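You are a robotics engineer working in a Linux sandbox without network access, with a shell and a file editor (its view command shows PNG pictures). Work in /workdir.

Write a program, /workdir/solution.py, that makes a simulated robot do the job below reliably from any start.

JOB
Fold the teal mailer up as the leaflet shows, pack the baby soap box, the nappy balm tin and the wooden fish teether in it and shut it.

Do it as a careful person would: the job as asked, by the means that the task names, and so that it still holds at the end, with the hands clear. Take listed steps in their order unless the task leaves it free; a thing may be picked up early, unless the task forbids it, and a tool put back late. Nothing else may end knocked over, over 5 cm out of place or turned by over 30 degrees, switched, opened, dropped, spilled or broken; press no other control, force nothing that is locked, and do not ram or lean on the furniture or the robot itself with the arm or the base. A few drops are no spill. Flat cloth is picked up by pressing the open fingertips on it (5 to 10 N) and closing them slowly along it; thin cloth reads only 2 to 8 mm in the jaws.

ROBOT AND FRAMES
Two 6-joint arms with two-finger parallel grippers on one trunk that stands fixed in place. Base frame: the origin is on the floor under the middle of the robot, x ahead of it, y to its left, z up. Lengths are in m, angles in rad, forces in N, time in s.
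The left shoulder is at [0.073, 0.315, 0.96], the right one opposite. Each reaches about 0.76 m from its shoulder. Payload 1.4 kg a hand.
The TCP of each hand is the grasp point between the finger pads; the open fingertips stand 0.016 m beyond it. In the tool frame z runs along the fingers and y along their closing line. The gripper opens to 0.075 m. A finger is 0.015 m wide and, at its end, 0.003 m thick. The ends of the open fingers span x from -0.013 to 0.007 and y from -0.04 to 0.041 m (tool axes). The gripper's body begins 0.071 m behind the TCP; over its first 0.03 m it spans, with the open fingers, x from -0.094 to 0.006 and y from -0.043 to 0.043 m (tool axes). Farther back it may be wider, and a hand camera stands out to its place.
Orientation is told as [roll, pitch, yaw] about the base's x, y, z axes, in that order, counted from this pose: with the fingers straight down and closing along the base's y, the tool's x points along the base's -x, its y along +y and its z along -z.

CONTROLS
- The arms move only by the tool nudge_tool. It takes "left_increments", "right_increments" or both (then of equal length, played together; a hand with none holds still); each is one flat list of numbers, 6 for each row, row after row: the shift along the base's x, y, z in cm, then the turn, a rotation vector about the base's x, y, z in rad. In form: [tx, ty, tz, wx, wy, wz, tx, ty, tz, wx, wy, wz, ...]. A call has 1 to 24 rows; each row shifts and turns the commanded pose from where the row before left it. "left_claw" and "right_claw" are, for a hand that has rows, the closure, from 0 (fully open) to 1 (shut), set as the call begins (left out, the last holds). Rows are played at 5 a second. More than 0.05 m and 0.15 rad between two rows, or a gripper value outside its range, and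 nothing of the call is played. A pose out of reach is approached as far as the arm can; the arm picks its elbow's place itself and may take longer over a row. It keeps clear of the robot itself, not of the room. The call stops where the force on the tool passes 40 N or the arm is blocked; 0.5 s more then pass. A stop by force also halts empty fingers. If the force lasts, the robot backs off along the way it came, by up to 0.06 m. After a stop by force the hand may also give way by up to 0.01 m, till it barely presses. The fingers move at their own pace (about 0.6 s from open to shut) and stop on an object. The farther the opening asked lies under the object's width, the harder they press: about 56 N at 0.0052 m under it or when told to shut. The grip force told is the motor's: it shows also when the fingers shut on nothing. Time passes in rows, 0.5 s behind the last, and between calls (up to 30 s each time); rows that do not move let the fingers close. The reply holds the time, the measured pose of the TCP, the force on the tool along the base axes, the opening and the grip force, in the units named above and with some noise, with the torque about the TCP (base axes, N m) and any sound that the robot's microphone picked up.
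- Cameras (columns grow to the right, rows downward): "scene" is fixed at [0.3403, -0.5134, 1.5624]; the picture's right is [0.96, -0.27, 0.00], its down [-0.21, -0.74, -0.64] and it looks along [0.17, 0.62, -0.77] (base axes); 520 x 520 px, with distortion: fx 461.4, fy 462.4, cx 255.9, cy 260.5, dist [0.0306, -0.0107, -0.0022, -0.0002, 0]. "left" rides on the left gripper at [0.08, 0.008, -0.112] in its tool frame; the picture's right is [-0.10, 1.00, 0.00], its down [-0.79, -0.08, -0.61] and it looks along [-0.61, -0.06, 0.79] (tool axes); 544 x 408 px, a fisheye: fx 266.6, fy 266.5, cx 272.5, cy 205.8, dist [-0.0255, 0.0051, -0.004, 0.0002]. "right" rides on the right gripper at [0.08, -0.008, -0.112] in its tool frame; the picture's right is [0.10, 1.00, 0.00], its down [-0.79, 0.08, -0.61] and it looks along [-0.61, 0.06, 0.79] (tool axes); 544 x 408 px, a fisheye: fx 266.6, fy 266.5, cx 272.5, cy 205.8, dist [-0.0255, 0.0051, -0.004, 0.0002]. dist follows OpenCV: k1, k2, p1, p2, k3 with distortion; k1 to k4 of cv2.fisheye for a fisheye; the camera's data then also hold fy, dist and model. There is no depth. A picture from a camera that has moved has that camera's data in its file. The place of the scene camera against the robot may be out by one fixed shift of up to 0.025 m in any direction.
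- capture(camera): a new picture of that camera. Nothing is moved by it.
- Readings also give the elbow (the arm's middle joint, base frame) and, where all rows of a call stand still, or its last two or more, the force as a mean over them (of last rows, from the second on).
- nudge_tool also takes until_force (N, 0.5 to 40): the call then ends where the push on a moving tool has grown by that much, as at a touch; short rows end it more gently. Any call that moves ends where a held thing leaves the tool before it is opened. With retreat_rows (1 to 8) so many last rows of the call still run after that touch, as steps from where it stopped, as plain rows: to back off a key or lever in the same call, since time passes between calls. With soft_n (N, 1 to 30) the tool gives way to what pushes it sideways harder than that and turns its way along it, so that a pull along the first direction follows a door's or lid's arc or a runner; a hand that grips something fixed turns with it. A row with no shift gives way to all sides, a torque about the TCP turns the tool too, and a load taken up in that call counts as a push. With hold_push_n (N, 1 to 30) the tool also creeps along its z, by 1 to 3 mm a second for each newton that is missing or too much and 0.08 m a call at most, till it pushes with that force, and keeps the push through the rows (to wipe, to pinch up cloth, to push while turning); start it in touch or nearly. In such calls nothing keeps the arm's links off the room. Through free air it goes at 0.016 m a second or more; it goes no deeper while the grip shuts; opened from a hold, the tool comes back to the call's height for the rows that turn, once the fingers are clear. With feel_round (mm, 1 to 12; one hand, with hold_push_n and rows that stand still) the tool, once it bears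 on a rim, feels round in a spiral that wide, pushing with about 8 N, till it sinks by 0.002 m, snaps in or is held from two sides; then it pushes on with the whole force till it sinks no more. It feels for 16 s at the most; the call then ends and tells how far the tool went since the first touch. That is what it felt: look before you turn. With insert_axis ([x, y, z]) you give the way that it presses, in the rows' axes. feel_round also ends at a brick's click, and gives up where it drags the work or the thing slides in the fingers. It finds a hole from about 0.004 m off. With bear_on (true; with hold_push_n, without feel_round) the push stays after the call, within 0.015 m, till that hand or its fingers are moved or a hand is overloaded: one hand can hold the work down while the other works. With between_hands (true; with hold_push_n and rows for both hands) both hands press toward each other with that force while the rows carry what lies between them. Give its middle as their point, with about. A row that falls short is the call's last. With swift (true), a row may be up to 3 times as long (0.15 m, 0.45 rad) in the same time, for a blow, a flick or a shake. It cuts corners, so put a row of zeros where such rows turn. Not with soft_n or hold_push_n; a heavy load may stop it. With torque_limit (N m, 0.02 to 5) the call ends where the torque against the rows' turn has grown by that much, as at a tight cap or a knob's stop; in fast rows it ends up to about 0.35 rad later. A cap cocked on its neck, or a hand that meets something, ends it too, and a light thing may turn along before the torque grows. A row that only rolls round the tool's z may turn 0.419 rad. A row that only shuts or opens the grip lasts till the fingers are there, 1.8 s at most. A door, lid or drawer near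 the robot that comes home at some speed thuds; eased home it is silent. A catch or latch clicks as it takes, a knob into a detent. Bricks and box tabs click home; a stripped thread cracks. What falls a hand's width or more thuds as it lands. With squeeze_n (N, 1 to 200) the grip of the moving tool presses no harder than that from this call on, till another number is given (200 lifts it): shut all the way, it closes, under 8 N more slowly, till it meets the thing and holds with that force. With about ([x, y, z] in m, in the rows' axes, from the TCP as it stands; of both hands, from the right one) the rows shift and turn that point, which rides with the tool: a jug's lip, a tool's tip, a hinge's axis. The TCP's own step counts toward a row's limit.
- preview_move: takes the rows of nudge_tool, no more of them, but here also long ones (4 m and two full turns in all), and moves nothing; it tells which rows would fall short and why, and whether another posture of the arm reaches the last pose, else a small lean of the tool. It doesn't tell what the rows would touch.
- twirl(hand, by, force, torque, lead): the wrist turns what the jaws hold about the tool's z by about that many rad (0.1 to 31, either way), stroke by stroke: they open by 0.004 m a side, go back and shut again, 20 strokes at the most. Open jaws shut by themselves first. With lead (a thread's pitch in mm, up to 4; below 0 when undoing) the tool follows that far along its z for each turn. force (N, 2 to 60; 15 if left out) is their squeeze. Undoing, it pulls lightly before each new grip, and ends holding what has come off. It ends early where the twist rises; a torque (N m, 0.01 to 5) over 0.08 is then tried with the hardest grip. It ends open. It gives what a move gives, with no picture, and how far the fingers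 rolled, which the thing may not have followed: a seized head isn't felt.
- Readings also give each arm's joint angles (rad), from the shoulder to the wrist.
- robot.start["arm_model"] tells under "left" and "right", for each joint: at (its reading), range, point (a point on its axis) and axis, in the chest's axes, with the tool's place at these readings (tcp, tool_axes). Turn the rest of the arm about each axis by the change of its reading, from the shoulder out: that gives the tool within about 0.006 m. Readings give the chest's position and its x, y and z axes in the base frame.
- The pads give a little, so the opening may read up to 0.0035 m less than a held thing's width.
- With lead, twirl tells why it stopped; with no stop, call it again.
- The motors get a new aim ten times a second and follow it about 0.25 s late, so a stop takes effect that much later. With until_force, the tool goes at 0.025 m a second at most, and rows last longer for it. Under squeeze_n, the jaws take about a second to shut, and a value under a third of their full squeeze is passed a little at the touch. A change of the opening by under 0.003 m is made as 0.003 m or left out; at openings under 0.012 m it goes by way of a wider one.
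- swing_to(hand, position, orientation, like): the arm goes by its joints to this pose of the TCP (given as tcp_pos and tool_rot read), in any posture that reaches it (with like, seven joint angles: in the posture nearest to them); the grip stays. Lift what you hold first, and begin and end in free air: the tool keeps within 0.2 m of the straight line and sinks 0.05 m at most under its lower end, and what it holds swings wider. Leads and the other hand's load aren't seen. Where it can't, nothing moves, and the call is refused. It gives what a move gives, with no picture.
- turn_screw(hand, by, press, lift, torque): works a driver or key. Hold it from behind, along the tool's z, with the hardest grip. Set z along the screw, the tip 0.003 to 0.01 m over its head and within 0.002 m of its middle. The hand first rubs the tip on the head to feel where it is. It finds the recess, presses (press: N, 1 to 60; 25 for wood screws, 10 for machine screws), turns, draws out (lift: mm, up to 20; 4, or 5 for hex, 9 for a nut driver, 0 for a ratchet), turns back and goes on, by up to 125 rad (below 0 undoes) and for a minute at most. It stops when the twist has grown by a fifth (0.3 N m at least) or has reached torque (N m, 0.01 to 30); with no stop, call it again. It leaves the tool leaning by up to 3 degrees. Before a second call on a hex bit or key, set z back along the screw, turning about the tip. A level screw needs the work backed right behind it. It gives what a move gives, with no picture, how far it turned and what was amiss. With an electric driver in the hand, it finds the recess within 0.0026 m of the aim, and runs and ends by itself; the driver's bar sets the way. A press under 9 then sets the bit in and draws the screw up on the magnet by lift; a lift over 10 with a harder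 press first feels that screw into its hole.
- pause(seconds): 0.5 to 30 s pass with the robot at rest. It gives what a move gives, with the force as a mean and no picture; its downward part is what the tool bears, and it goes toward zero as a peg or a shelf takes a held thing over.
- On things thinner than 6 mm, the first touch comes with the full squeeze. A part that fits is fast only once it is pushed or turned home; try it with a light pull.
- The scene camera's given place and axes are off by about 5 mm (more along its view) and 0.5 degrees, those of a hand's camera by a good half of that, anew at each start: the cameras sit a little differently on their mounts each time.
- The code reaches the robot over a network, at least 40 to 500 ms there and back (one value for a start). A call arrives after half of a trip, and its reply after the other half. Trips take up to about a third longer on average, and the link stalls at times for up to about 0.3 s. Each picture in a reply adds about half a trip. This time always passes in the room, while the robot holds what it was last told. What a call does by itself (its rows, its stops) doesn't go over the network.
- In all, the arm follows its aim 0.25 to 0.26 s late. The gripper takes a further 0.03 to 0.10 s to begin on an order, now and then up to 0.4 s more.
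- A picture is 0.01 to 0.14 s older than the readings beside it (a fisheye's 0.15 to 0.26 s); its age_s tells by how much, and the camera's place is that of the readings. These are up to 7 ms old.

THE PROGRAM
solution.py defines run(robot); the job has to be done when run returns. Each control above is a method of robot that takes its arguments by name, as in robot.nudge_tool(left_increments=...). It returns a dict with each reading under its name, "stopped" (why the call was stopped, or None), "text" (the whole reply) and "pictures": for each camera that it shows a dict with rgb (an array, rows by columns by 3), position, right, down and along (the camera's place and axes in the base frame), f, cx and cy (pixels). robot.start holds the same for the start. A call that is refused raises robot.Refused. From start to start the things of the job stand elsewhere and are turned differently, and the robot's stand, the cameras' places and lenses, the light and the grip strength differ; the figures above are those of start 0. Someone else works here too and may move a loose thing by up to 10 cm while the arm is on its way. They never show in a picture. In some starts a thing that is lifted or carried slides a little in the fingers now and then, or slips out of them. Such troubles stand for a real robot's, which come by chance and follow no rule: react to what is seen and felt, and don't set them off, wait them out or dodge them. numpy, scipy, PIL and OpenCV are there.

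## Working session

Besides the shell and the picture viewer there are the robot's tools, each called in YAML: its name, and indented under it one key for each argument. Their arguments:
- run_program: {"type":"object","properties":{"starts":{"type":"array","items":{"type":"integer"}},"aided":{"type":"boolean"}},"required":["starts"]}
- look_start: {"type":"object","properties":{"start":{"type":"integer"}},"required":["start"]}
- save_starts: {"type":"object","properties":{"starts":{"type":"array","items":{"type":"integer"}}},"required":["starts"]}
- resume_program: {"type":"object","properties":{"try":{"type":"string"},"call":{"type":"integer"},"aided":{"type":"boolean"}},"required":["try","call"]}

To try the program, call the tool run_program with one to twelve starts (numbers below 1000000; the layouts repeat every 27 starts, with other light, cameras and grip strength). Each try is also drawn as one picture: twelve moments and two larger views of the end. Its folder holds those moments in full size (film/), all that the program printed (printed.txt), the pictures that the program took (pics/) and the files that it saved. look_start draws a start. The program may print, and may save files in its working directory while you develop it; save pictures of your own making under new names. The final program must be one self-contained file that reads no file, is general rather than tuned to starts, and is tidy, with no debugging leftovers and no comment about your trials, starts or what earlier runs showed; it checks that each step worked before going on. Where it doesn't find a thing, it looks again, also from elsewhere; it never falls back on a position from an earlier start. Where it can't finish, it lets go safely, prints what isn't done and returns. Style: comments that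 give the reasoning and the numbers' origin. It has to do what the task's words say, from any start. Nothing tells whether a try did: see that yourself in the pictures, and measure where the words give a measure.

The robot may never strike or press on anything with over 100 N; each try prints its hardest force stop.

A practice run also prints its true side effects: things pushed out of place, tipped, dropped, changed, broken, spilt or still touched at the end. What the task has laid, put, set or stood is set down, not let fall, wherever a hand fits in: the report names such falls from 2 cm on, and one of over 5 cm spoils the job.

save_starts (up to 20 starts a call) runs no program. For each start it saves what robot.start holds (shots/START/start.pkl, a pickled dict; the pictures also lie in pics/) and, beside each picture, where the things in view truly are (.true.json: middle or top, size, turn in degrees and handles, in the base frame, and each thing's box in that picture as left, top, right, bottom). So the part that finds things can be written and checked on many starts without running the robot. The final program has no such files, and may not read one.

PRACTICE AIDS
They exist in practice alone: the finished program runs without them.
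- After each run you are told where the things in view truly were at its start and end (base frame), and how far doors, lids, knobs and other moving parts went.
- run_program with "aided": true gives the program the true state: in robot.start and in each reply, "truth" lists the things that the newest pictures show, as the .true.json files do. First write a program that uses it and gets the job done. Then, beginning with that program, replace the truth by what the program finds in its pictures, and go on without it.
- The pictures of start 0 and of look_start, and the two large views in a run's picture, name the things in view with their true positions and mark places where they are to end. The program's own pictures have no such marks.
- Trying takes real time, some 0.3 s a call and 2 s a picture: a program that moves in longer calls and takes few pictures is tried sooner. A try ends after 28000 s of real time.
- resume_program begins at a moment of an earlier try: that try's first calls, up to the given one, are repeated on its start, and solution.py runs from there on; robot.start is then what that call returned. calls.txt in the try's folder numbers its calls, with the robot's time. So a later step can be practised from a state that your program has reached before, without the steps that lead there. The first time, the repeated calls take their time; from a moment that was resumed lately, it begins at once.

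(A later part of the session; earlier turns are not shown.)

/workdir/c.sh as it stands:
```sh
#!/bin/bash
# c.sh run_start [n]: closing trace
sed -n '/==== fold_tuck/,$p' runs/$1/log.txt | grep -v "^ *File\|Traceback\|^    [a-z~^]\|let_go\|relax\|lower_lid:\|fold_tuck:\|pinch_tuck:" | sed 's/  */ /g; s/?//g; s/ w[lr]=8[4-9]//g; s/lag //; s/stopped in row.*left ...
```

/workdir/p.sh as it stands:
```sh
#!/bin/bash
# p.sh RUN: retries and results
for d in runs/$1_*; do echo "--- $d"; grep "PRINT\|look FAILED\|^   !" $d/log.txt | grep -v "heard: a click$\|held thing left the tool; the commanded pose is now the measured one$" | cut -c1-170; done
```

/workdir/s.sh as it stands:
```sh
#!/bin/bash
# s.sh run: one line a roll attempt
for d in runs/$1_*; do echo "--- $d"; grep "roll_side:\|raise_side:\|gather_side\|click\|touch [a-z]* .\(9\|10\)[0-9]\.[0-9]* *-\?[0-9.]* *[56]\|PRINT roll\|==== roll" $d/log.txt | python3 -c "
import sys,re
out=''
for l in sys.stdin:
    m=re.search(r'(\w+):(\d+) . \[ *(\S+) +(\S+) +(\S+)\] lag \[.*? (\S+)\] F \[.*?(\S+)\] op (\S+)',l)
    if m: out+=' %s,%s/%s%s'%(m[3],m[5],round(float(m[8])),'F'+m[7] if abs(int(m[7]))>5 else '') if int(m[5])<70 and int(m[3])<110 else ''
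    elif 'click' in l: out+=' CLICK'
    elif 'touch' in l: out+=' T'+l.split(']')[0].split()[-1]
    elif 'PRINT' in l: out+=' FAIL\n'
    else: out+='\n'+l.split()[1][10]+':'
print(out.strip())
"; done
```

run_program:
  starts: [45,48,49,50,51,52,53]
  aided: true

```text
start 45: the program ran to its end; ended at 1037 s after 779 calls; force stops 0; side effects: none; picture: runs/129_start45/film.png
truly, at the start (base frame, m): teal mailer middle [0.563, 0.039, 0.741], turned 81.0 degrees; baby soap box middle [0.508, 0.395, 0.749], turned -120.0 degrees; teal mailer inside top [0.559, 0.039, 0.743], turned 81.0 degrees; nappy balm tin middle [0.363, 0.484, 0.749], turned -72.0 degrees; wooden fish teether middle [0.442, -0.382, 0.749], turned 17.0 degrees; teal mailer left lid wing middle [0.383, -0.049, 0.741], turned to 0.0 degrees (shut 90.0, open 0.0); teal mailer tuck flap middle [0.323, 0.075, 0.741], turned to -0.0 degrees (shut 90.0, open 0.0); teal mailer lid middle [0.4, 0.063, 0.741], turned to -0.0 degrees (shut 90.0, open 0.0); teal mailer left back ear middle [0.464, -0.071, 0.741], turned to 0.0 degrees (shut 90.0, open 0.0); teal mailer back wall middle [0.48, 0.051, 0.741], turned to -0.0 degrees (shut 90.0, open 0.0); teal mailer right lid wing middle [0.416, 0.175, 0.741], turned to 0.0 degrees (shut 90.0, open 0.0); teal mailer left outer wall middle [0.543, -0.092, 0.741], turned to -0.0 degrees (shut 90.0, open 0.0); teal mailer left wall top middle [0.538, -0.124, 0.741], turned to 0.0 degrees (shut 90.0, open 0.0); teal mailer left inner wall middle [0.534, -0.156, 0.741], turned to 0.0 degrees (shut 90.0, open 0.0); teal mailer right back ear middle [0.5, 0.173, 0.741], turned to 0.0 degrees (shut 90.0, open 0.0); teal mailer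 left front ear middle [0.625, -0.096, 0.741], turned to -0.0 degrees (shut 90.0, open 0.0)
truly, at the end (base frame, m): teal mailer middle [0.409, -0.009, 0.741], turned -88.0 degrees; baby soap box middle [0.409, 0.052, 0.752], turned -180.0 degrees; teal mailer inside top [0.413, -0.008, 0.743], turned -88.0 degrees; nappy balm tin middle [0.42, -0.072, 0.752], turned -71.0 degrees; wooden fish teether middle [0.413, -0.007, 0.752], turned 3.0 degrees; teal mailer right wall top middle [0.413, -0.109, 0.799], turned to 93.4 degrees (shut 90.0, open 0.0); teal mailer right outer wall middle [0.413, -0.112, 0.771], turned to 89.5 degrees (shut 90.0, open 0.0); teal mailer left wall top middle [0.405, 0.092, 0.799], turned to 91.8 degrees (shut 90.0, open 0.0); teal mailer right lid wing middle [0.413, -0.101, 0.776], turned to 88.9 degrees (shut 90.0, open 0.0); teal mailer right inner wall middle [0.413, -0.105, 0.771], turned to 85.9 degrees (shut 90.0, open 0.0); teal mailer left outer wall middle [0.405, 0.095, 0.771], turned to 89.5 degrees (shut 90.0, open 0.0); teal mailer left inner wall middle [0.405, 0.088, 0.771], turned to 87.5 degrees (shut 90.0, open 0.0); teal mailer lid middle [0.409, -0.009, 0.797], turned to 90.9 degrees (shut 90.0, open 0.0); teal mailer front wall middle [0.354, -0.011, 0.77], turned to 89.1 degrees (shut 90.0, open 0.0); teal mailer tuck flap middle [0.357, -0.011, 0.77], turned to 88.7 degrees (shut 90.0, open 0.0); teal mailer back wall middle [0.462, -0.006, 0.771], turned to 91.3 degrees (shut 90.0, open 0.0)
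truly, parts that move: teal mailer left lid wing turns from 90 (shut) to 0 (open) degrees: 0 at the start, 0 to 171.2 on the way, 88.9 at the end; teal mailer tuck flap turns from 90 (shut) to 0 (open) degrees: -0 at the start, -0 to 140.8 on the way, 88.7 at the end; teal mailer lid turns from 90 (shut) to 0 (open) degrees: -0 at the start, -55.5 to 91.2 on the way, 90.9 at the end; teal mailer left back ear turns from 90 (shut) to 0 (open) degrees: 0 at the start, -39.5 to 168.3 on the way, 89.5 at the end; teal mailer back wall turns from 90 (shut) to 0 (open) degrees: -0 at the start, -0 to 161.6 on the way, 91.3 at the end; teal mailer right lid wing turns from 90 (shut) to 0 (open) degrees: 0 at the start, -13.7 to 171.2 on the way, 88.9 at the end; teal mailer left outer wall turns from 90 (shut) to 0 (open) degrees: -0 at the start, -0 to 90.5 on the way, 89.5 at the end; teal mailer left wall top turns from 90 (shut) to 0 (open) degrees: 0 at the start, 0 to 99.2 on the way, 91.8 at the end
ok 779

start 48: the program ran to its end; ended at 954 s after 735 calls; force stops 0; side effects: none; picture: runs/129_start48/film.png
truly, at the start (base frame, m): teal mailer middle [0.467, 0.036, 0.741], turned -93.0 degrees; baby soap box middle [0.678, 0.281, 0.749], turned 83.0 degrees; teal mailer inside top [0.471, 0.035, 0.743], turned -93.0 degrees; nappy balm tin middle [0.575, 0.341, 0.749], turned -167.0 degrees; wooden fish teether middle [0.507, -0.328, 0.749], turned -121.0 degrees; teal mailer right front ear middle [0.38, -0.084, 0.741], turned to -0.0 degrees (shut 90.0, open 0.0); teal mailer left front ear middle [0.392, 0.163, 0.741], turned to -0.0 degrees (shut 90.0, open 0.0); teal mailer left wall top middle [0.475, 0.2, 0.741],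 turned to 0.0 degrees (shut 90.0, open 0.0); teal mailer left outer wall middle [0.474, 0.168, 0.741], turned to -0.0 degrees (shut 90.0, open 0.0); teal mailer left inner wall middle [0.477, 0.232, 0.741], turned to 0.0 degrees (shut 90.0, open 0.0); teal mailer right outer wall middle [0.461, -0.097, 0.741], turned to -0.0 degrees (shut 90.0, open 0.0); teal mailer right wall top middle [0.459, -0.129, 0.741], turned to 0.0 degrees (shut 90.0, open 0.0); teal mailer right inner wall middle [0.458, -0.161, 0.741], turned to 0.0 degrees (shut 90.0, open 0.0); teal mailer front wall middle [0.385, 0.04, 0.741], turned to -0.0 degrees (shut 90.0, open 0.0); teal mailer left back ear middle [0.555, 0.155, 0.741], turned to 0.0 degrees (shut 90.0, open 0.0); teal mailer right back ear middle [0.543, -0.092, 0.741], turned to 0.0 degrees (shut 90.0, open 0.0)
truly, at the end (base frame, m): teal mailer middle [0.422, -0.005, 0.741], turned -89.0 degrees; baby soap box middle [0.427, 0.056, 0.752], turned -4.0 degrees; teal mailer inside top [0.426, -0.005, 0.743], turned -89.0 degrees; nappy balm tin middle [0.429, -0.064, 0.752], turned -163.0 degrees; wooden fish teether middle [0.427, -0.003, 0.752], turned 180.0 degrees; teal mailer right wall top middle [0.423, -0.105, 0.799], turned to 92.5 degrees (shut 90.0, open 0.0); teal mailer left wall top middle [0.421, 0.096, 0.799], turned to 91.2 degrees (shut 90.0, open 0.0); teal mailer right outer wall middle [0.423, -0.108, 0.771], turned to 89.5 degrees (shut 90.0, open 0.0); teal mailer right lid wing middle [0.423, -0.097, 0.776], turned to 88.9 degrees (shut 90.0, open 0.0); teal mailer right inner wall middle [0.423, -0.101, 0.771], turned to 86.8 degrees (shut 90.0, open 0.0); teal mailer left outer wall middle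 [0.421, 0.099, 0.771], turned to 89.5 degrees (shut 90.0, open 0.0); teal mailer left inner wall middle [0.421, 0.092, 0.771], turned to 88.1 degrees (shut 90.0, open 0.0); teal mailer left lid wing middle [0.421, 0.088, 0.776], turned to 88.9 degrees (shut 90.0, open 0.0); teal mailer lid middle [0.422, -0.005, 0.797], turned to 91.1 degrees (shut 90.0, open 0.0); teal mailer front wall middle [0.367, -0.005, 0.77], turned to 89.1 degrees (shut 90.0, open 0.0); teal mailer tuck flap middle [0.37, -0.005, 0.769], turned to 88.5 degrees (shut 90.0, open 0.0)
truly, parts that move: teal mailer right front ear turns from 90 (shut) to 0 (open) degrees: -0 at the start, -0 to 172 on the way, 89.5 at the end; teal mailer left front ear turns from 90 (shut) to 0 (open) degrees: -0 at the start, -0 to 160.7 on the way, 89.5 at the end; teal mailer left wall top turns from 90 (shut) to 0 (open) degrees: 0 at the start, 0 to 97.4 on the way, 91.2 at the end; teal mailer left outer wall turns from 90 (shut) to 0 (open) degrees: -0 at the start, -0 to 90.5 on the way, 89.5 at the end; teal mailer left inner wall turns from 90 (shut) to 0 (open) degrees: 0 at the start, 0 to 111.1 on the way, 88.1 at the end; teal mailer right outer wall turns from 90 (shut) to 0 (open) degrees: -0 at the start, -0 to 90.4 on the way, 89.5 at the end; teal mailer right wall top turns from 90 (shut) to 0 (open) degrees: 0 at the start, 0 to 100.2 on the way, 92.5 at the end; teal mailer right inner wall turns from 90 (shut) to 0 (open) degrees: 0 at the start, 0 to 111.7 on the way, 86.8 at the end
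ok 735

start 49: the program ran to its end; ended at 1651 s after 1127 calls; force stops 0; side effects: none; picture: runs/129_start49/film.png
truly, at the start (base frame, m): teal mailer middle [0.54, 0.063, 0.741], turned 55.0 degrees; baby soap box middle [0.569, 0.444, 0.749], turned -104.0 degrees; teal mailer inside top [0.536, 0.065, 0.743], turned 55.0 degrees; nappy balm tin middle [0.513, 0.359, 0.749], turned -179.0 degrees; wooden fish teether middle [0.523, -0.408, 0.749], turned -141.0 degrees; teal mailer left lid wing middle [0.34, 0.064, 0.741], turned to 0.0 degrees (shut 90.0, open 0.0); teal mailer left back ear middle [0.402, 0.008, 0.741], turned to 0.0 degrees (shut 90.0, open 0.0); teal mailer left inner wall middle [0.427, -0.098, 0.741], turned to 0.0 degrees (shut 90.0, open 0.0); teal mailer left wall top middle [0.445, -0.072, 0.741], turned to 0.0 degrees (shut 90.0, open 0.0); teal mailer left outer wall middle [0.464, -0.046, 0.741], turned to -0.0 degrees (shut 90.0, open 0.0); teal mailer lid middle [0.405, 0.157, 0.741], turned to -0.0 degrees (shut 90.0, open 0.0); teal mailer back wall middle [0.471, 0.11, 0.741], turned to -0.0 degrees (shut 90.0, open 0.0); teal mailer tuck flap middle [0.341, 0.201, 0.741], turned to -0.0 degrees (shut 90.0, open 0.0); teal mailer left front ear middle [0.536, -0.085, 0.741], turned to -0.0 degrees (shut 90.0, open 0.0); teal mailer front wall middle [0.607, 0.015, 0.741], turned to 0.0 degrees (shut 90.0, open 0.0); teal mailer right lid wing middle [0.469, 0.25, 0.741], turned to 0.0 degrees (shut 90.0, open 0.0)
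truly, at the end (base frame, m): teal mailer middle [0.39, -0.012, 0.741], turned -90.0 degrees; baby soap box middle [0.396, 0.046, 0.752], turned 175.0 degrees; wooden fish teether middle [0.392, -0.009, 0.752], turned 179.0 degrees; teal mailer right wall top middle [0.39, -0.112, 0.799], turned to 93.2 degrees (shut 90.0, open 0.0); teal mailer right outer wall middle [0.389, -0.116, 0.771], turned to 89.5 degrees (shut 90.0, open 0.0); teal mailer right inner wall middle [0.39, -0.108, 0.771], turned to 86.1 degrees (shut 90.0, open 0.0); teal mailer right lid wing middle [0.39, -0.103, 0.776], turned to 93.0 degrees (shut 90.0, open 0.0); teal mailer left wall top middle [0.391, 0.088, 0.799], turned to 93.0 degrees (shut 90.0, open 0.0); teal mailer left outer wall middle [0.391, 0.091, 0.771], turned to 89.5 degrees (shut 90.0, open 0.0); teal mailer left inner wall middle [0.391, 0.084, 0.771], turned to 86.3 degrees (shut 90.0, open 0.0); teal mailer left lid wing middle [0.392, 0.08, 0.776], turned to 88.9 degrees (shut 90.0, open 0.0); teal mailer lid middle [0.391, -0.012, 0.797], turned to 91.1 degrees (shut 90.0, open 0.0); teal mailer front wall middle [0.336, -0.012, 0.77], turned to 89.1 degrees (shut 90.0, open 0.0); teal mailer tuck flap middle [0.339, -0.012, 0.769], turned to 88.5 degrees (shut 90.0, open 0.0); teal mailer back wall middle [0.444, -0.013, 0.771], turned to 91.3 degrees (shut 90.0, open 0.0)
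truly, parts that move: teal mailer left lid wing turns from 90 (shut) to 0 (open) degrees: 0 at the start, 0 to 172 on the way, 88.9 at the end; teal mailer left back ear turns from 90 (shut) to 0 (open) degrees: 0 at the start, -78.9 to 165.9 on the way, 89.5 at the end; teal mailer left inner wall turns from 90 (shut) to 0 (open) degrees: 0 at the start, 0 to 105.1 on the way, 86.3 at the end; teal mailer left wall top turns from 90 (shut) to 0 (open) degrees: 0 at the start, -0.1 to 100 on the way, 93 at the end; teal mailer left outer wall turns from 90 (shut) to 0 (open) degrees: -0 at the start, -0.1 to 90.4 on the way, 89.5 at the end; teal mailer lid turns from 90 (shut) to 0 (open) degrees: -0 at the start, -55.7 to 91.2 on the way, 91.1 at the end; teal mailer back wall turns from 90 (shut) to 0 (open) degrees: -0 at the start, -0 to 161.7 on the way, 91.3 at the end; teal mailer tuck flap turns from 90 (shut) to 0 (open) degrees: -0 at the start, -0 to 136.8 on the way, 88.5 at the end
slide_blank: the mailer could not be slid into place; trying again
lift_wing: the lid wing has not come up; trying again
shut_lid: the lid has not stayed shut; trying again
ok 1127

start 50: the program ran to its end; ended at 1035 s after 713 calls; force stops 0; side effects: none; picture: runs/129_start50/film.png
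truly, at the start (base frame, m): teal mailer middle [0.353, -0.012, 0.741], turned -104.0 degrees; baby soap box middle [0.509, 0.278, 0.749], turned -64.0 degrees; teal mailer inside top [0.356, -0.013, 0.743], turned -104.0 degrees; nappy balm tin middle [0.368, 0.341, 0.749], turned 171.0 degrees; wooden fish teether middle [0.45, -0.349, 0.749], turned 112.0 degrees; teal mailer right inner wall middle [0.304, -0.203, 0.741], turned to 0.0 degrees (shut 90.0, open 0.0); teal mailer right wall top middle [0.312, -0.172, 0.741], turned to 0.0 degrees (shut 90.0, open 0.0); teal mailer right back ear middle [0.401, -0.152, 0.741], turned to 0.0 degrees (shut 90.0, open 0.0); teal mailer right outer wall middle [0.32, -0.141, 0.741], turned to -0.0 degrees (shut 90.0, open 0.0); teal mailer right lid wing middle [0.485, -0.162, 0.741], turned to 0.0 degrees (shut 90.0, open 0.0); teal mailer left inner wall middle [0.401, 0.178, 0.741], turned to 0.0 degrees (shut 90.0, open 0.0); teal mailer right front ear middle [0.243, -0.112, 0.741], turned to -0.0 degrees (shut 90.0, open 0.0)
truly, at the end (base frame, m): teal mailer middle [0.396, -0.013, 0.741], turned -89.0 degrees; baby soap box middle [0.401, 0.044, 0.752], turned -3.0 degrees; teal mailer inside top [0.4, -0.013, 0.743], turned -89.0 degrees; nappy balm tin middle [0.401, -0.076, 0.752], turned 177.0 degrees; wooden fish teether middle [0.4, -0.01, 0.752], turned -177.0 degrees; teal mailer right wall top middle [0.399, -0.113, 0.799], turned to 92.7 degrees (shut 90.0, open 0.0); teal mailer left wall top middle [0.394, 0.087, 0.799], turned to 91.7 degrees (shut 90.0, open 0.0); teal mailer right outer wall middle [0.399, -0.117, 0.771], turned to 89.5 degrees (shut 90.0, open 0.0); teal mailer right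 lid wing middle [0.399, -0.105, 0.776], turned to 89.2 degrees (shut 90.0, open 0.0); teal mailer right inner wall middle [0.399, -0.11, 0.771], turned to 86.6 degrees (shut 90.0, open 0.0); teal mailer left outer wall middle [0.394, 0.09, 0.771], turned to 89.5 degrees (shut 90.0, open 0.0); teal mailer left inner wall middle [0.394, 0.083, 0.771], turned to 87.6 degrees (shut 90.0, open 0.0); teal mailer left lid wing middle [0.395, 0.079, 0.776], turned to 88.9 degrees (shut 90.0, open 0.0); teal mailer lid middle [0.397, -0.013, 0.797], turned to 91.2 degrees (shut 90.0, open 0.0); teal mailer front wall middle [0.342, -0.015, 0.77], turned to 89.1 degrees (shut 90.0, open 0.0); teal mailer tuck flap middle [0.345, -0.014, 0.769], turned to 88.4 degrees (shut 90.0, open 0.0)
truly, parts that move: teal mailer right inner wall turns from 90 (shut) to 0 (open) degrees: 0 at the start, 0 to 100.4 on the way, 86.6 at the end; teal mailer right wall top turns from 90 (shut) to 0 (open) degrees: 0 at the start, 0 to 100.3 on the way, 92.7 at the end; teal mailer right back ear turns from 90 (shut) to 0 (open) degrees: 0 at the start, -78.9 to 167.3 on the way, 89.5 at the end; teal mailer right outer wall turns from 90 (shut) to 0 (open) degrees: -0 at the start, -0 to 90.4 on the way, 89.5 at the end; teal mailer right lid wing turns from 90 (shut) to 0 (open) degrees: 0 at the start, -14.2 to 172 on the way, 89.2 at the end; teal mailer left inner wall turns from 90 (shut) to 0 (open) degrees: 0 at the start, 0 to 111.2 on the way, 87.6 at the end; teal mailer right front ear turns from 90 (shut) to 0 (open) degrees: -0 at the start, -0 to 172 on the way, 89.5 at the end; teal mailer left wall top turns from 90 (shut) to 0 (open) degrees: 0 at the start, 0 to 99.1 on the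 way, 91.7 at the end
ok 713

start 51: the program ran to its end; ended at 1085 s after 696 calls; force stops 0; side effects: none; picture: runs/129_start51/film.png
truly, at the start (base frame, m): teal mailer middle [0.383, 0.232, 0.741], turned -87.0 degrees; baby soap box middle [0.449, 0.535, 0.749], turned 95.0 degrees; teal mailer inside top [0.387, 0.233, 0.743], turned -87.0 degrees; nappy balm tin middle [0.561, 0.445, 0.749], turned 124.0 degrees; wooden fish teether middle [0.454, -0.118, 0.749], turned -102.0 degrees; teal mailer right front ear middle [0.308, 0.105, 0.741], turned to -0.0 degrees (shut 90.0, open 0.0); teal mailer right inner wall middle [0.393, 0.036, 0.741], turned to 0.0 degrees (shut 90.0, open 0.0); teal mailer right wall top middle [0.392, 0.068, 0.741], turned to 0.0 degrees (shut 90.0, open 0.0); teal mailer right outer wall middle [0.39, 0.1, 0.741], turned to 0.0 degrees (shut 90.0, open 0.0); teal mailer front wall middle [0.301, 0.228, 0.741], turned to -0.0 degrees (shut 90.0, open 0.0); teal mailer right back ear middle [0.471, 0.113, 0.741], turned to 0.0 degrees (shut 90.0, open 0.0); teal mailer left front ear middle [0.296, 0.352, 0.741], turned to -0.0 degrees (shut 90.0, open 0.0); teal mailer left inner wall middle [0.374, 0.429, 0.741], turned to 0.0 degrees (shut 90.0, open 0.0); teal mailer left wall top middle [0.375, 0.397, 0.741], turned to 0.0 degrees (shut 90.0, open 0.0); teal mailer back wall middle [0.467, 0.236, 0.741], turned to -0.0 degrees (shut 90.0, open 0.0); teal mailer right lid wing middle [0.554, 0.127, 0.741], turned to 0.0 degrees (shut 90.0, open 0.0)
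truly, at the end (base frame, m): teal mailer middle [0.401, -0.001, 0.741], turned -88.0 degrees; baby soap box middle [0.401, 0.059, 0.752], turned -3.0 degrees; teal mailer inside top [0.405, -0.001, 0.743], turned -88.0 degrees; nappy balm tin middle [0.407, -0.062, 0.752], turned 131.0 degrees; wooden fish teether middle [0.405, 0.001, 0.752], turned -178.0 degrees; teal mailer right wall top middle [0.405, -0.101, 0.799], turned to 92.5 degrees (shut 90.0, open 0.0); teal mailer left wall top middle [0.398, 0.099, 0.799], turned to 93.1 degrees (shut 90.0, open 0.0); teal mailer left outer wall middle [0.397, 0.103, 0.771], turned to 89.5 degrees (shut 90.0, open 0.0); teal mailer right outer wall middle [0.405, -0.104, 0.771], turned to 89.5 degrees (shut 90.0, open 0.0); teal mailer right inner wall middle [0.405, -0.097, 0.771], turned to 86.8 degrees (shut 90.0, open 0.0); teal mailer left lid wing middle [0.398, 0.091, 0.776], turned to 89.8 degrees (shut 90.0, open 0.0); teal mailer left inner wall middle [0.398, 0.096, 0.771], turned to 86.2 degrees (shut 90.0, open 0.0); teal mailer right lid wing middle [0.405, -0.091, 0.776], turned to 95.4 degrees (shut 90.0, open 0.0); teal mailer lid middle [0.401, -0.001, 0.798], turned to 90.8 degrees (shut 90.0, open 0.0); teal mailer front wall middle [0.347, -0.003, 0.77], turned to 89.1 degrees (shut 90.0, open 0.0); teal mailer tuck flap middle [0.35, -0.003, 0.77], turned to 88.8 degrees (shut 90.0, open 0.0)
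truly, parts that move: teal mailer right front ear turns from 90 (shut) to 0 (open) degrees: -0 at the start, -0 to 172 on the way, 89.5 at the end; teal mailer right inner wall turns from 90 (shut) to 0 (open) degrees: 0 at the start, 0 to 106.4 on the way, 86.8 at the end; teal mailer right wall top turns from 90 (shut) to 0 (open) degrees: 0 at the start, 0 to 99.8 on the way, 92.5 at the end; teal mailer right outer wall turns from 90 (shut) to 0 (open) degrees: 0 at the start, 0 to 90.5 on the way, 89.5 at the end; teal mailer front wall turns from 90 (shut) to 0 (open) degrees: -0 at the start, -0 to 116.4 on the way, 89.1 at the end; teal mailer right back ear turns from 90 (shut) to 0 (open) degrees: 0 at the start, -78.9 to 172 on the way, 89.5 at the end; teal mailer left front ear turns from 90 (shut) to 0 (open) degrees: -0 at the start, -0 to 161.2 on the way, 89.5 at the end; teal mailer left inner wall turns from 90 (shut) to 0 (open) degrees: 0 at the start, 0 to 111 on the way, 86.2 at the end
ok 696

start 52: the program ran to its end; ended at 907 s after 685 calls; force stops 0; side effects: none; picture: runs/129_start52/film.png
truly, at the start (base frame, m): teal mailer middle [0.37, 0.097, 0.741], turned -116.0 degrees; baby soap box middle [0.564, 0.336, 0.749], turned 116.0 degrees; teal mailer inside top [0.374, 0.095, 0.743], turned -116.0 degrees; nappy balm tin middle [0.528, 0.475, 0.749], turned -140.0 degrees; wooden fish teether middle [0.436, -0.263, 0.749], turned 143.0 degrees; teal mailer right inner wall middle [0.283, -0.079, 0.741], turned to 0.0 degrees (shut 90.0, open 0.0); teal mailer right wall top middle [0.297, -0.051, 0.741], turned to 0.0 degrees (shut 90.0, open 0.0); teal mailer right outer wall middle [0.312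, -0.022, 0.741], turned to 0.0 degrees (shut 90.0, open 0.0); teal mailer right front ear middle [0.242, 0.022, 0.741], turned to -0.0 degrees (shut 90.0, open 0.0); teal mailer right back ear middle [0.389, -0.05, 0.741], turned to 0.0 degrees (shut 90.0, open 0.0); teal mailer front wall middle [0.296, 0.134, 0.741], turned to -0.0 degrees (shut 90.0, open 0.0); teal mailer right lid wing middle [0.468, -0.077, 0.741], turned to 0.0 degrees (shut 90.0, open 0.0); teal mailer back wall middle [0.445, 0.061, 0.741], turned to -0.0 degrees (shut 90.0, open 0.0); teal mailer lid middle [0.518, 0.025, 0.741], turned to -0.0 degrees (shut 90.0, open 0.0); teal mailer left front ear middle [0.351, 0.244, 0.741], turned to -0.0 degrees (shut 90.0, open 0.0); teal mailer left outer wall middle [0.428, 0.216, 0.741], turned to -0.0 degrees (shut 90.0, open 0.0)
truly, at the end (base frame, m): teal mailer middle [0.416, 0.0, 0.741], turned -86.0 degrees; baby soap box middle [0.417, 0.059, 0.752], turned 179.0 degrees; teal mailer inside top [0.42, 0.001, 0.743], turned -86.0 degrees; nappy balm tin middle [0.422, -0.062, 0.752], turned -137.0 degrees; wooden fish teether middle [0.417, 0.002, 0.752], turned -175.0 degrees; teal mailer right wall top middle [0.422, -0.1, 0.799], turned to 93.4 degrees (shut 90.0, open 0.0); teal mailer left wall top middle [0.409, 0.1, 0.799], turned to 92.8 degrees (shut 90.0, open 0.0); teal mailer right outer wall middle [0.422, -0.103, 0.771], turned to 89.5 degrees (shut 90.0, open 0.0); teal mailer right lid wing middle [0.422, -0.092, 0.776], turned to 89.2 degrees (shut 90.0, open 0.0); teal mailer right inner wall middle [0.422, -0.096, 0.771], turned to 85.9 degrees (shut 90.0, open 0.0); teal mailer left outer wall middle [0.409, 0.104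, 0.771], turned to 89.5 degrees (shut 90.0, open 0.0); teal mailer left inner wall middle [0.409, 0.097, 0.771], turned to 86.5 degrees (shut 90.0, open 0.0); teal mailer lid middle [0.416, 0.0, 0.797], turned to 91.0 degrees (shut 90.0, open 0.0); teal mailer front wall middle [0.361, -0.003, 0.77], turned to 89.1 degrees (shut 90.0, open 0.0); teal mailer tuck flap middle [0.364, -0.003, 0.77], turned to 88.6 degrees (shut 90.0, open 0.0); teal mailer back wall middle [0.469, 0.004, 0.771], turned to 91.3 degrees (shut 90.0, open 0.0)
truly, parts that move: teal mailer right inner wall turns from 90 (shut) to 0 (open) degrees: 0 at the start, 0 to 99.6 on the way, 85.9 at the end; teal mailer right wall top turns from 90 (shut) to 0 (open) degrees: 0 at the start, 0 to 100.2 on the way, 93.4 at the end; teal mailer right outer wall turns from 90 (shut) to 0 (open) degrees: 0 at the start, 0 to 90.4 on the way, 89.5 at the end; teal mailer right front ear turns from 90 (shut) to 0 (open) degrees: -0 at the start, -0 to 169.1 on the way, 89.5 at the end; teal mailer right back ear turns from 90 (shut) to 0 (open) degrees: 0 at the start, -78.9 to 172 on the way, 89.9 at the end; teal mailer front wall turns from 90 (shut) to 0 (open) degrees: -0 at the start, -0 to 117.3 on the way, 89.1 at the end; teal mailer right lid wing turns from 90 (shut) to 0 (open) degrees: 0 at the start, -14.1 to 171.9 on the way, 89.2 at the end; teal mailer back wall turns from 90 (shut) to 0 (open) degrees: -0 at the start, -0 to 161.6 on the way, 91.3 at the end
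ok 685

start 53: the program ran to its end; ended at 1323 s after 948 calls; force stops 0; side effects: none; picture: runs/129_start53/film.png
truly, at the start (base frame, m): teal mailer middle [0.521, -0.086, 0.741], turned 139.0 degrees; baby soap box middle [0.484, 0.229, 0.749], turned -114.0 degrees; teal mailer inside top [0.519, -0.089, 0.743], turned 139.0 degrees; nappy balm tin middle [0.578, 0.209, 0.749], turned -11.0 degrees; wooden fish teether middle [0.479, -0.567, 0.749], turned -28.0 degrees; teal mailer right lid wing middle [0.327, -0.136, 0.741], turned to 0.0 degrees (shut 90.0, open 0.0); teal mailer tuck flap middle [0.362, -0.269, 0.741], turned to -0.0 degrees (shut 90.0, open 0.0); teal mailer lid middle [0.413, -0.21, 0.741], turned to -0.0 degrees (shut 90.0, open 0.0); teal mailer right back ear middle [0.374, -0.066, 0.741], turned to 0.0 degrees (shut 90.0, open 0.0); teal mailer back wall middle [0.466, -0.149, 0.741], turned to -0.0 degrees (shut 90.0, open 0.0); teal mailer right outer wall middle [0.421, 0.001, 0.741], turned to -0.0 degrees (shut 90.0, open 0.0); teal mailer right wall top middle [0.397, 0.022, 0.741], turned to 0.0 degrees (shut 90.0, open 0.0); teal mailer right inner wall middle [0.373, 0.043, 0.741], turned to 0.0 degrees (shut 90.0, open 0.0); teal mailer left lid wing middle [0.498, -0.285, 0.741], turned to 0.0 degrees (shut 90.0, open 0.0); teal mailer left back ear middle [0.561, -0.229, 0.741], turned to 0.0 degrees (shut 90.0, open 0.0); teal mailer right front ear middle [0.482, 0.057, 0.741], turned to -0.0 degrees (shut 90.0, open 0.0)
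truly, at the end (base frame, m): teal mailer middle [0.406, -0.004, 0.741], turned -89.0 degrees; baby soap box middle [0.408, 0.058, 0.752], turned 179.0 degrees; teal mailer inside top [0.41, -0.003, 0.743], turned -89.0 degrees; nappy balm tin middle [0.411, -0.069, 0.752], turned -6.0 degrees; wooden fish teether middle [0.408, -0.002, 0.752], turned 2.0 degrees; teal mailer right wall top middle [0.408, -0.104, 0.799], turned to 93.5 degrees (shut 90.0, open 0.0); teal mailer left wall top middle [0.405, 0.097, 0.799], turned to 93.4 degrees (shut 90.0, open 0.0); teal mailer right outer wall middle [0.408, -0.107, 0.771], turned to 89.5 degrees (shut 90.0, open 0.0); teal mailer left outer wall middle [0.405, 0.1, 0.771], turned to 89.5 degrees (shut 90.0, open 0.0); teal mailer right lid wing middle [0.408, -0.096, 0.776], turned to 88.9 degrees (shut 90.0, open 0.0); teal mailer right inner wall middle [0.408, -0.1, 0.771], turned to 85.8 degrees (shut 90.0, open 0.0); teal mailer left lid wing middle [0.405, 0.089, 0.776], turned to 89.2 degrees (shut 90.0, open 0.0); teal mailer left inner wall middle [0.405, 0.093, 0.771], turned to 85.8 degrees (shut 90.0, open 0.0); teal mailer lid middle [0.407, -0.004, 0.797], turned to 91.0 degrees (shut 90.0, open 0.0); teal mailer front wall middle [0.352, -0.004, 0.77], turned to 89.1 degrees (shut 90.0, open 0.0); teal mailer tuck flap middle [0.355, -0.004, 0.77], turned to 88.6 degrees (shut 90.0, open 0.0)
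truly, parts that move: teal mailer right lid wing turns from 90 (shut) to 0 (open) degrees: 0 at the start, -15.1 to 172 on the way, 88.9 at the end; teal mailer tuck flap turns from 90 (shut) to 0 (open) degrees: -0 at the start, -0 to 139.4 on the way, 88.6 at the end; teal mailer lid turns from 90 (shut) to 0 (open) degrees: -0 at the start, -55.3 to 91.2 on the way, 91 at the end; teal mailer right back ear turns from 90 (shut) to 0 (open) degrees: 0 at the start, -78.8 to 168 on the way, 89.5 at the end; teal mailer back wall turns from 90 (shut) to 0 (open) degrees: -0 at the start, -0.1 to 161.4 on the way, 91.3 at the end; teal mailer right outer wall turns from 90 (shut) to 0 (open) degrees: -0 at the start, -0 to 90.4 on the way, 89.5 at the end; teal mailer right wall top turns from 90 (shut) to 0 (open) degrees: 0 at the start, -0.1 to 100.2 on the way, 93.5 at the end; teal mailer right inner wall turns from 90 (shut) to 0 (open) degrees: 0 at the start, 0 to 107.4 on the way, 85.8 at the end
lift_wing: the lid wing has not come up; trying again
ok 948
```

```bash
cd /workdir; ./p.sh 129; for d in runs/129_*; do echo "$d $(grep -m1 'look raise_side left' $d/log.txt | grep -o 'back [0-9]*/[0-9]*') $(grep 'look fold_tuck' $d/log.txt | grep -o 'tuck [0-9].*|') $(grep -h 'look tuck_in' $d/log.txt | grep -o 'err.*) b')"; done; ./s.sh 129 | cut -c1-200; ./c.sh 129_start49 60
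```

```text
--- runs/129_start45
   ! 407 heard: click, click
   ! 514 heard: click, click
PRINT ok 779
--- runs/129_start48
   ! 361 heard: click, click
   ! 486 heard: click, click
PRINT ok 735
--- runs/129_start49
PRINT slide_blank: the mailer could not be slid into place; trying again
PRINT lift_wing: the lid wing has not come up; trying again
   ! 698 heard: click, click
   ! 807 heard: click, click
PRINT shut_lid: the lid has not stayed shut; trying again
PRINT ok 1127
--- runs/129_start50
   ! 343 heard: click, click
PRINT ok 713
--- runs/129_start51
   ! 317 heard: click, click
   ! 432 heard: click, click
PRINT ok 696
--- runs/129_start52
   ! 204 right hand out of reach, approached as far as the arm can: row 1 (row 1: the arm can't take that pose from this posture; short by 0.0 m and 0.052 rad)
   ! 316 heard: click, click
   ! 422 heard: click, click
PRINT ok 685
--- runs/129_start53
PRINT lift_wing: the lid wing has not come up; trying again
   ! 586 heard: click, click
   ! 685 heard: click, click
PRINT ok 948
runs/129_start45 back 83/83 tuck 67/66 wr 88/88 wl 91/88 | err (-6 3 -0.2) moved (-4 1 0.2) b
runs/129_start48 back 84/83 tuck 67/66 wr 88/88 wl 89/87 | err (-3 4 -0.3) moved (-1 0 0.2) b
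runs/129_start49 back 86/86 tuck 67/67 wr 96/96 wl 89/88 | err (-3 3 -0.6) moved (-2 1 -0.2) b
err (-1 2 -0.6) moved (-4 3 -0.2) b
runs/129_start50 back 85/85 tuck 67/65 wr 90/89 wl 90/88 | err (0 5 -0.1) moved (2 4 0.4) b
runs/129_start51 back 85/86 tuck 63/66 wr 93/96 wl 98/90 | err (-3 4 -0.2) moved (-4 1 0.3) b
runs/129_start52 back 84/83 tuck 67/66 wr 89/89 wl 93/89 | err (-2 4 -0.5) moved (-2 1 -0.0) b
runs/129_start53 back 82/84 tuck 53/65 wr 85/88 wl 43/89 | err (0 2 -0.1) moved (3 0 0.3) b
--- runs/129_start45
T5.1 T4.9
l: 53,39/3 52,37/3F24 80,68/22 84,66/68 86,50/68 87,50/48 95,54/31 98,58/21 99,44/21F13 96,49/31 92,15/31 96,17/23 100,19/14 102,19/9 CLICK 105,12/9F9 105,12/26 T63.9 102,63/0F27
r: 48,45/3F8 45,37/3F17 83,67/22 84,65/68 86,49/68 88,50/49 96,54/31 99,57/20 99,44/21F15 95,47/31 93,14/31 95,16/22 CLICK 100,19/15 102,19/9 102,19/26 T62.7 98,62/0F27 T62.9 T62.8
--- runs/129_start48
l: 50,39/3F6 51,36/3F25 82,69/22 85,68/68 86,50/68 85,52/49 95,56/31 98,59/20 99,46/21F16 96,47/31 93,12/31 97,13/24 100,15/15 103,15/9 CLICK 106,6/9F12 109,6/26F6 T63.8
r: 49,46/2F9 46,38/2F18 81,66/22 82,66/68 83,49/68 87,50/49 94,54/31 99,56/20 99,45/21F17 95,47/31 92,15/31 96,16/22 101,17/14 101,18/9 104,15/9F17 104,12/9F15 104,9/9F17 104,9/26 CLICK T63.5 100,62/0
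--- runs/129_start49
T6.7 T6.2 T6.8
l: 54,39/3 55,36/3F26 83,66/22 84,66/68 86,49/68 87,50/48 97,54/29 100,57/19 100,47/20F20 96,47/31 93,13/31 97,14/23 102,14/14 CLICK 103,16/9 104,16/26 T65.7 103,64/0F31
r: 48,44/3F7 45,38/3F22 83,67/22 81,67/68 84,49/68 87,50/48 95,55/31 100,55/19 99,46/20F21 95,45/31 93,13/31 96,15/23 99,16/14 102,16/9 CLICK 106,6/9F7 104,6/26 T63.2 101,62/0F30
--- runs/129_start50
l: 55,40/3 54,37/3F25 81,69/22 84,67/68 85,50/68 88,53/48 96,57/31 99,60/20 99,45/21F14 96,50/31 92,17/31 94,19/24 98,19/15 101,20/9 CLICK 104,16/9F15 104,16/26 T63.9 104,63/0F27
r: 49,46/3F10 45,39/3F21 82,66/22 85,66/68 86,49/68 87,51/48 94,54/31 99,57/19 99,47/19F17 95,49/31 92,16/31 95,16/24 98,18/16 CLICK 102,18/9 102,18/26 T62.3 100,61/0F29 T63.2
--- runs/129_start51
l: 55,39/2 56,35/2F25 81,66/22 82,65/68 84,49/68 86,50/48 94,54/31 98,57/19 99,47/19F19 94,48/31 93,15/31 95,17/23 99,19/15 101,19/9 CLICK 104,14/9F13 103,14/26 T63.7 99,63/0F29
r: 49,46/2F8 44,39/2F18 83,67/22 85,65/68 86,49/68 87,51/48 96,54/31 98,58/20 99,45/19F17 96,49/31 92,15/31 95,17/23 98,19/15 99,19/13 104,17/9F14 104,15/9F16 CLICK 104,13/9F16 104,13/26 T62.8 101,63/
--- runs/129_start52
l: 53,37/3 55,34/3F26 83,67/22 84,66/68 86,50/68 86,50/48 95,54/31 99,57/19 99,48/20F20 94,48/31 92,14/31 95,16/23 99,17/14F-7 101,18/9 CLICK 104,10/9F8 103,10/26 T64.2 98,64/0F30
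r: 47,45/3F7 45,37/3F19 84,67/22 85,66/68 87,49/68 88,50/49 96,54/31 99,58/20 100,46/21F14 96,48/31 93,15/31 96,17/23 CLICK 100,20/15 102,20/9 102,20/26 T64.1 101,62/0F26 T63.7 T64.2
--- runs/129_start53
T4.8 T3.8 T4.1
l: 53,38/3 53,36/3F27 82,68/22 85,67/68 85,51/68 85,51/48 94,56/31 100,58/18 99,47/20F18 95,46/31 92,16/31 97,17/23 99,18/14 102,18/9 104,15/9F17 104,13/9F16 105,10/9F19 103,10/26 CLICK T63.1 100,61/0
r: 45,48/3F8 42,40/3F19 82,67/22 82,65/68 84,50/68 86,49/48 95,53/32 100,56/19 99,44/21F16 95,44/31 93,15/31 96,16/22 99,18/14 101,18/9 105,13/9F14 CLICK 105,9/9F12 105,9/26 T63.9 102,62/0F28 T64.1
==== fold_tuck at call 1005, t=1445, real 1062
#1008 look hold_side left 260/307 err (2 0 0.1) moved (-2 0 -0.1) back 89/90 lid -13/-14 tuck 22/22 wr 95/96 wl 88/88 | off: 
#1016 touch left [ 99.3 -21.8 63.8] F [ 1. 1. 21.]
#1023 look fold_tuck right 239/276 err (-0 1 -0.5) moved (-3 1 -0.4) back 89/90 lid -12/-14 tuck 67/67 wr 96/96 wl 89/88 | off: 
==== shut_lid at call 1025, t=1477, real 1092
#1038 look lower_lid right 309/342 err (-0 3 -0.1) moved (1 1 0.1) back 92/91 lid 37/39 tuck 69/66 wr 94/96 wl 89/88 | off: 
 #1040 tuck_in:1869 r [-28 -16 175] [-2 0 -1] F [-1 0 1] op 74.9 
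 #1041 tuck_in:1870 r [-28 -17 131] [-2 1 -2] F [-1 0 2] op 74.9 
 #1042 tuck_in:1875 r [-27 -18 112] [-3 5 3] F [ 0 -2 1] op 70.1 
 #1043 tuck_in:1875 r [-27 -15 107] [-3 6 2] F [-1 1 2] op 62.4 
 #1044 tuck_in:1875 r [-27 -11 105] [-3 5 2] F [-3 -1 2] op 54.4 
 #1045 tuck_in:1875 r [-27 -11 104] [-3 5 2] F [-2 -1 1] op 44.8 
 #1046 tuck_in:1876 r [-28 -13 102] [-2 5 2] F [-2 0 1] op 34.9 
 #1047 tuck_in:1877 r [-29 -13 101] [-1 2 1] F [-1 0 2] op 28.2 
#1049 look tuck_in right 103/113 err (-3 3 -0.6) moved (-2 1 -0.2) back 92/89 lid 50/52 tuck 130/136 wr 94/95 wl 89/89 | off: 
 #1051 tuck_in:1880 r [-27 -25 73] [-3 3 3] F [ 0 -1 3] op 28.5 
 #1052 tuck_in:1884 r [-28 -27 74] [-2 2 2] F [ 0 -1 0] op 34.9 
 #1053 tuck_in:1884 r [-28 -30 74] [-2 3 2] F [ 2 -3 3] op 44.5 
 #1054 tuck_in:1885 r [-30 -35 79] [ 0 -6 -3] F [1 0 1] op 53.1 
 #1055 tuck_in:1886 r [-30 -40 80] [ 0 -7 -2] F [ 3 -1 3] op 60.2 
 #1057 shut_lid:1908 l [ 94 -26 64] [1 1 0] F [0 0 0] op 0.0 
 #1058 shut_lid:1908 l [130 -37 110] [0 1 1] F [ 0 0 -2] op 0.0 
 #1059 shut_lid:1909 l [130 -36 128] [-1 0 2] F [-1 3 -1] op 0.0 
 #1060 shut_lid:1909 l [335 -60 199] [1 0 1] F [ 1 1 -1] op 0.0 
 #1061 shut_lid:1913 r [-30 -41 76] [ 0 -8 -2] F [-1 2 4] op 60.2 
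 #1062 shut_lid:1913 r [-32 -41 76] [ 2 -9 -12] F [ 4 -1 18] op 59.8 
 #1063 shut_lid:1913 r [-31 -41 73] [ 1 -9 -10] F [ 4 -3 25] op 59.8 
 #1064 see_lid:1891 r [-30 -49 163] [ 0 -1 2] F [ 0 0 -1] op 60.2 
 #1065 see_lid:1892 r [ 61 99 166] [-1 1 -1] F [ 1 -5 -1] op 0.0 
#1068 look see_lid right 260/309 err (-1 -4 -0.6) moved (6 -14 0.9) | off: tuck 70/81 
 #1070 see_lid:1895 r [ 57 113 182] [-1 0 3] F [ 0 -2 -1] op 0.0 
#1070 see_lid 42 true 44
PRINT shut_lid: the lid has not stayed shut; trying again
 #1079 see_lid:1892 r [ 62 97 162] [-2 3 3] F [ 1 -5 -2] op 0.0 
#1082 look see_lid right 242/289 err (-1 -5 -0.3) moved (0 -1 0.2) | off: tuck 70/81 
 #1084 see_lid:1895 r [ 61 102 183] [ 0 -1 2] F [-1 2 -2] op 0.0 
#1084 see_lid 42 true 44
#1087 look hold_side left 322/364 err (2 0 -0.2) moved (3 5 0.1) back 93/91 lid 42/44 tuck 82/81 wr 94/96 wl 85/88 | off: 
#1095 touch left [ 98.6 -21.3 63.9] F [-0. -1. 16.]
 #1096 tuck_in:1869 r [-30 -18 151] [0 0 2] F [-3 3 0] op 74.9 
 #1097 tuck_in:1870 r [-31 -19 111] [ 1 1 -2] F [ 0 -1 2] op 74.9 
 #1098 tuck_in:1875 r [-30 -13 114] [0 1 0] F [-3 4 0] op 70.1 
 #1099 tuck_in:1875 r [-29 -12 109] [-1 3 0] F [-2 1 1] op 62.1 
 #1100 tuck_in:1875 r [-29 -8 107] [-1 2 0] F [-2 0 1] op 54.4 
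 #1101 tuck_in:1875 r [-29 -7 106] [-1 2 0] F [-2 2 1] op 44.5 
 #1102 tuck_in:1876 r [-30 -10 103] [0 2 0] F [-2 0 1] op 35.5 
 #1103 tuck_in:1877 r [-31 -11 102] [1 0 0] F [-2 1 1] op 28.2 
#1105 look tuck_in right 103/113 err (-1 2 -0.6) moved (-4 3 -0.2) back 93/89 lid 48/51 tuck 130/137 wr 94/96 wl 85/89 | off: 
 #1107 tuck_in:1880 r [-28 -25 74] [-2 3 2] F [ 2 -3 7] op 28.2 
 #1108 tuck_in:1884 r [-28 -27 73] [-2 2 3] F [0 0 1] op 34.2 
 #1109 tuck_in:1884 r [-28 -30 73] [-2 3 3] F [ 1 -1 1] op 44.2 
 #1110 tuck_in:1885 r [-30 -37 79] [ 0 -4 -3] F [ 2 -1 1] op 51.8 
 #1111 tuck_in:1886 r [-29 -42 80] [-1 -6 -2] F [ 4 -2 3] op 60.2 
 #1113 shut_lid:1908 l [ 95 -24 64] [0 1 0] F [ 0 1 -1] op 0.0 
 #1114 shut_lid:1908 l [131 -33 110] [ 0 -1 2] F [ 0 0 -2] op 0.0 
 #1115 shut_lid:1909 l [130 -33 128] [ 0 -1 2] F [ 0 -1 -2] op 0.0 
 #1116 shut_lid:1909 l [341 -44 200] [ 1 -3 0] F [-1 -1 -2] op 0.0 
 #1117 shut_lid:1913 r [-30 -44 76] [ 0 -5 -2] F [ 2 -1 4] op 60.2 
 #1118 shut_lid:1913 r [-30 -45 67] [ 0 -5 -3] F [-1 1 5] op 60.2 
 #1119 shut_lid:1913 r [-27 -46 60] [-3 -3 3] F [-1 1 5] op 60.2 
```

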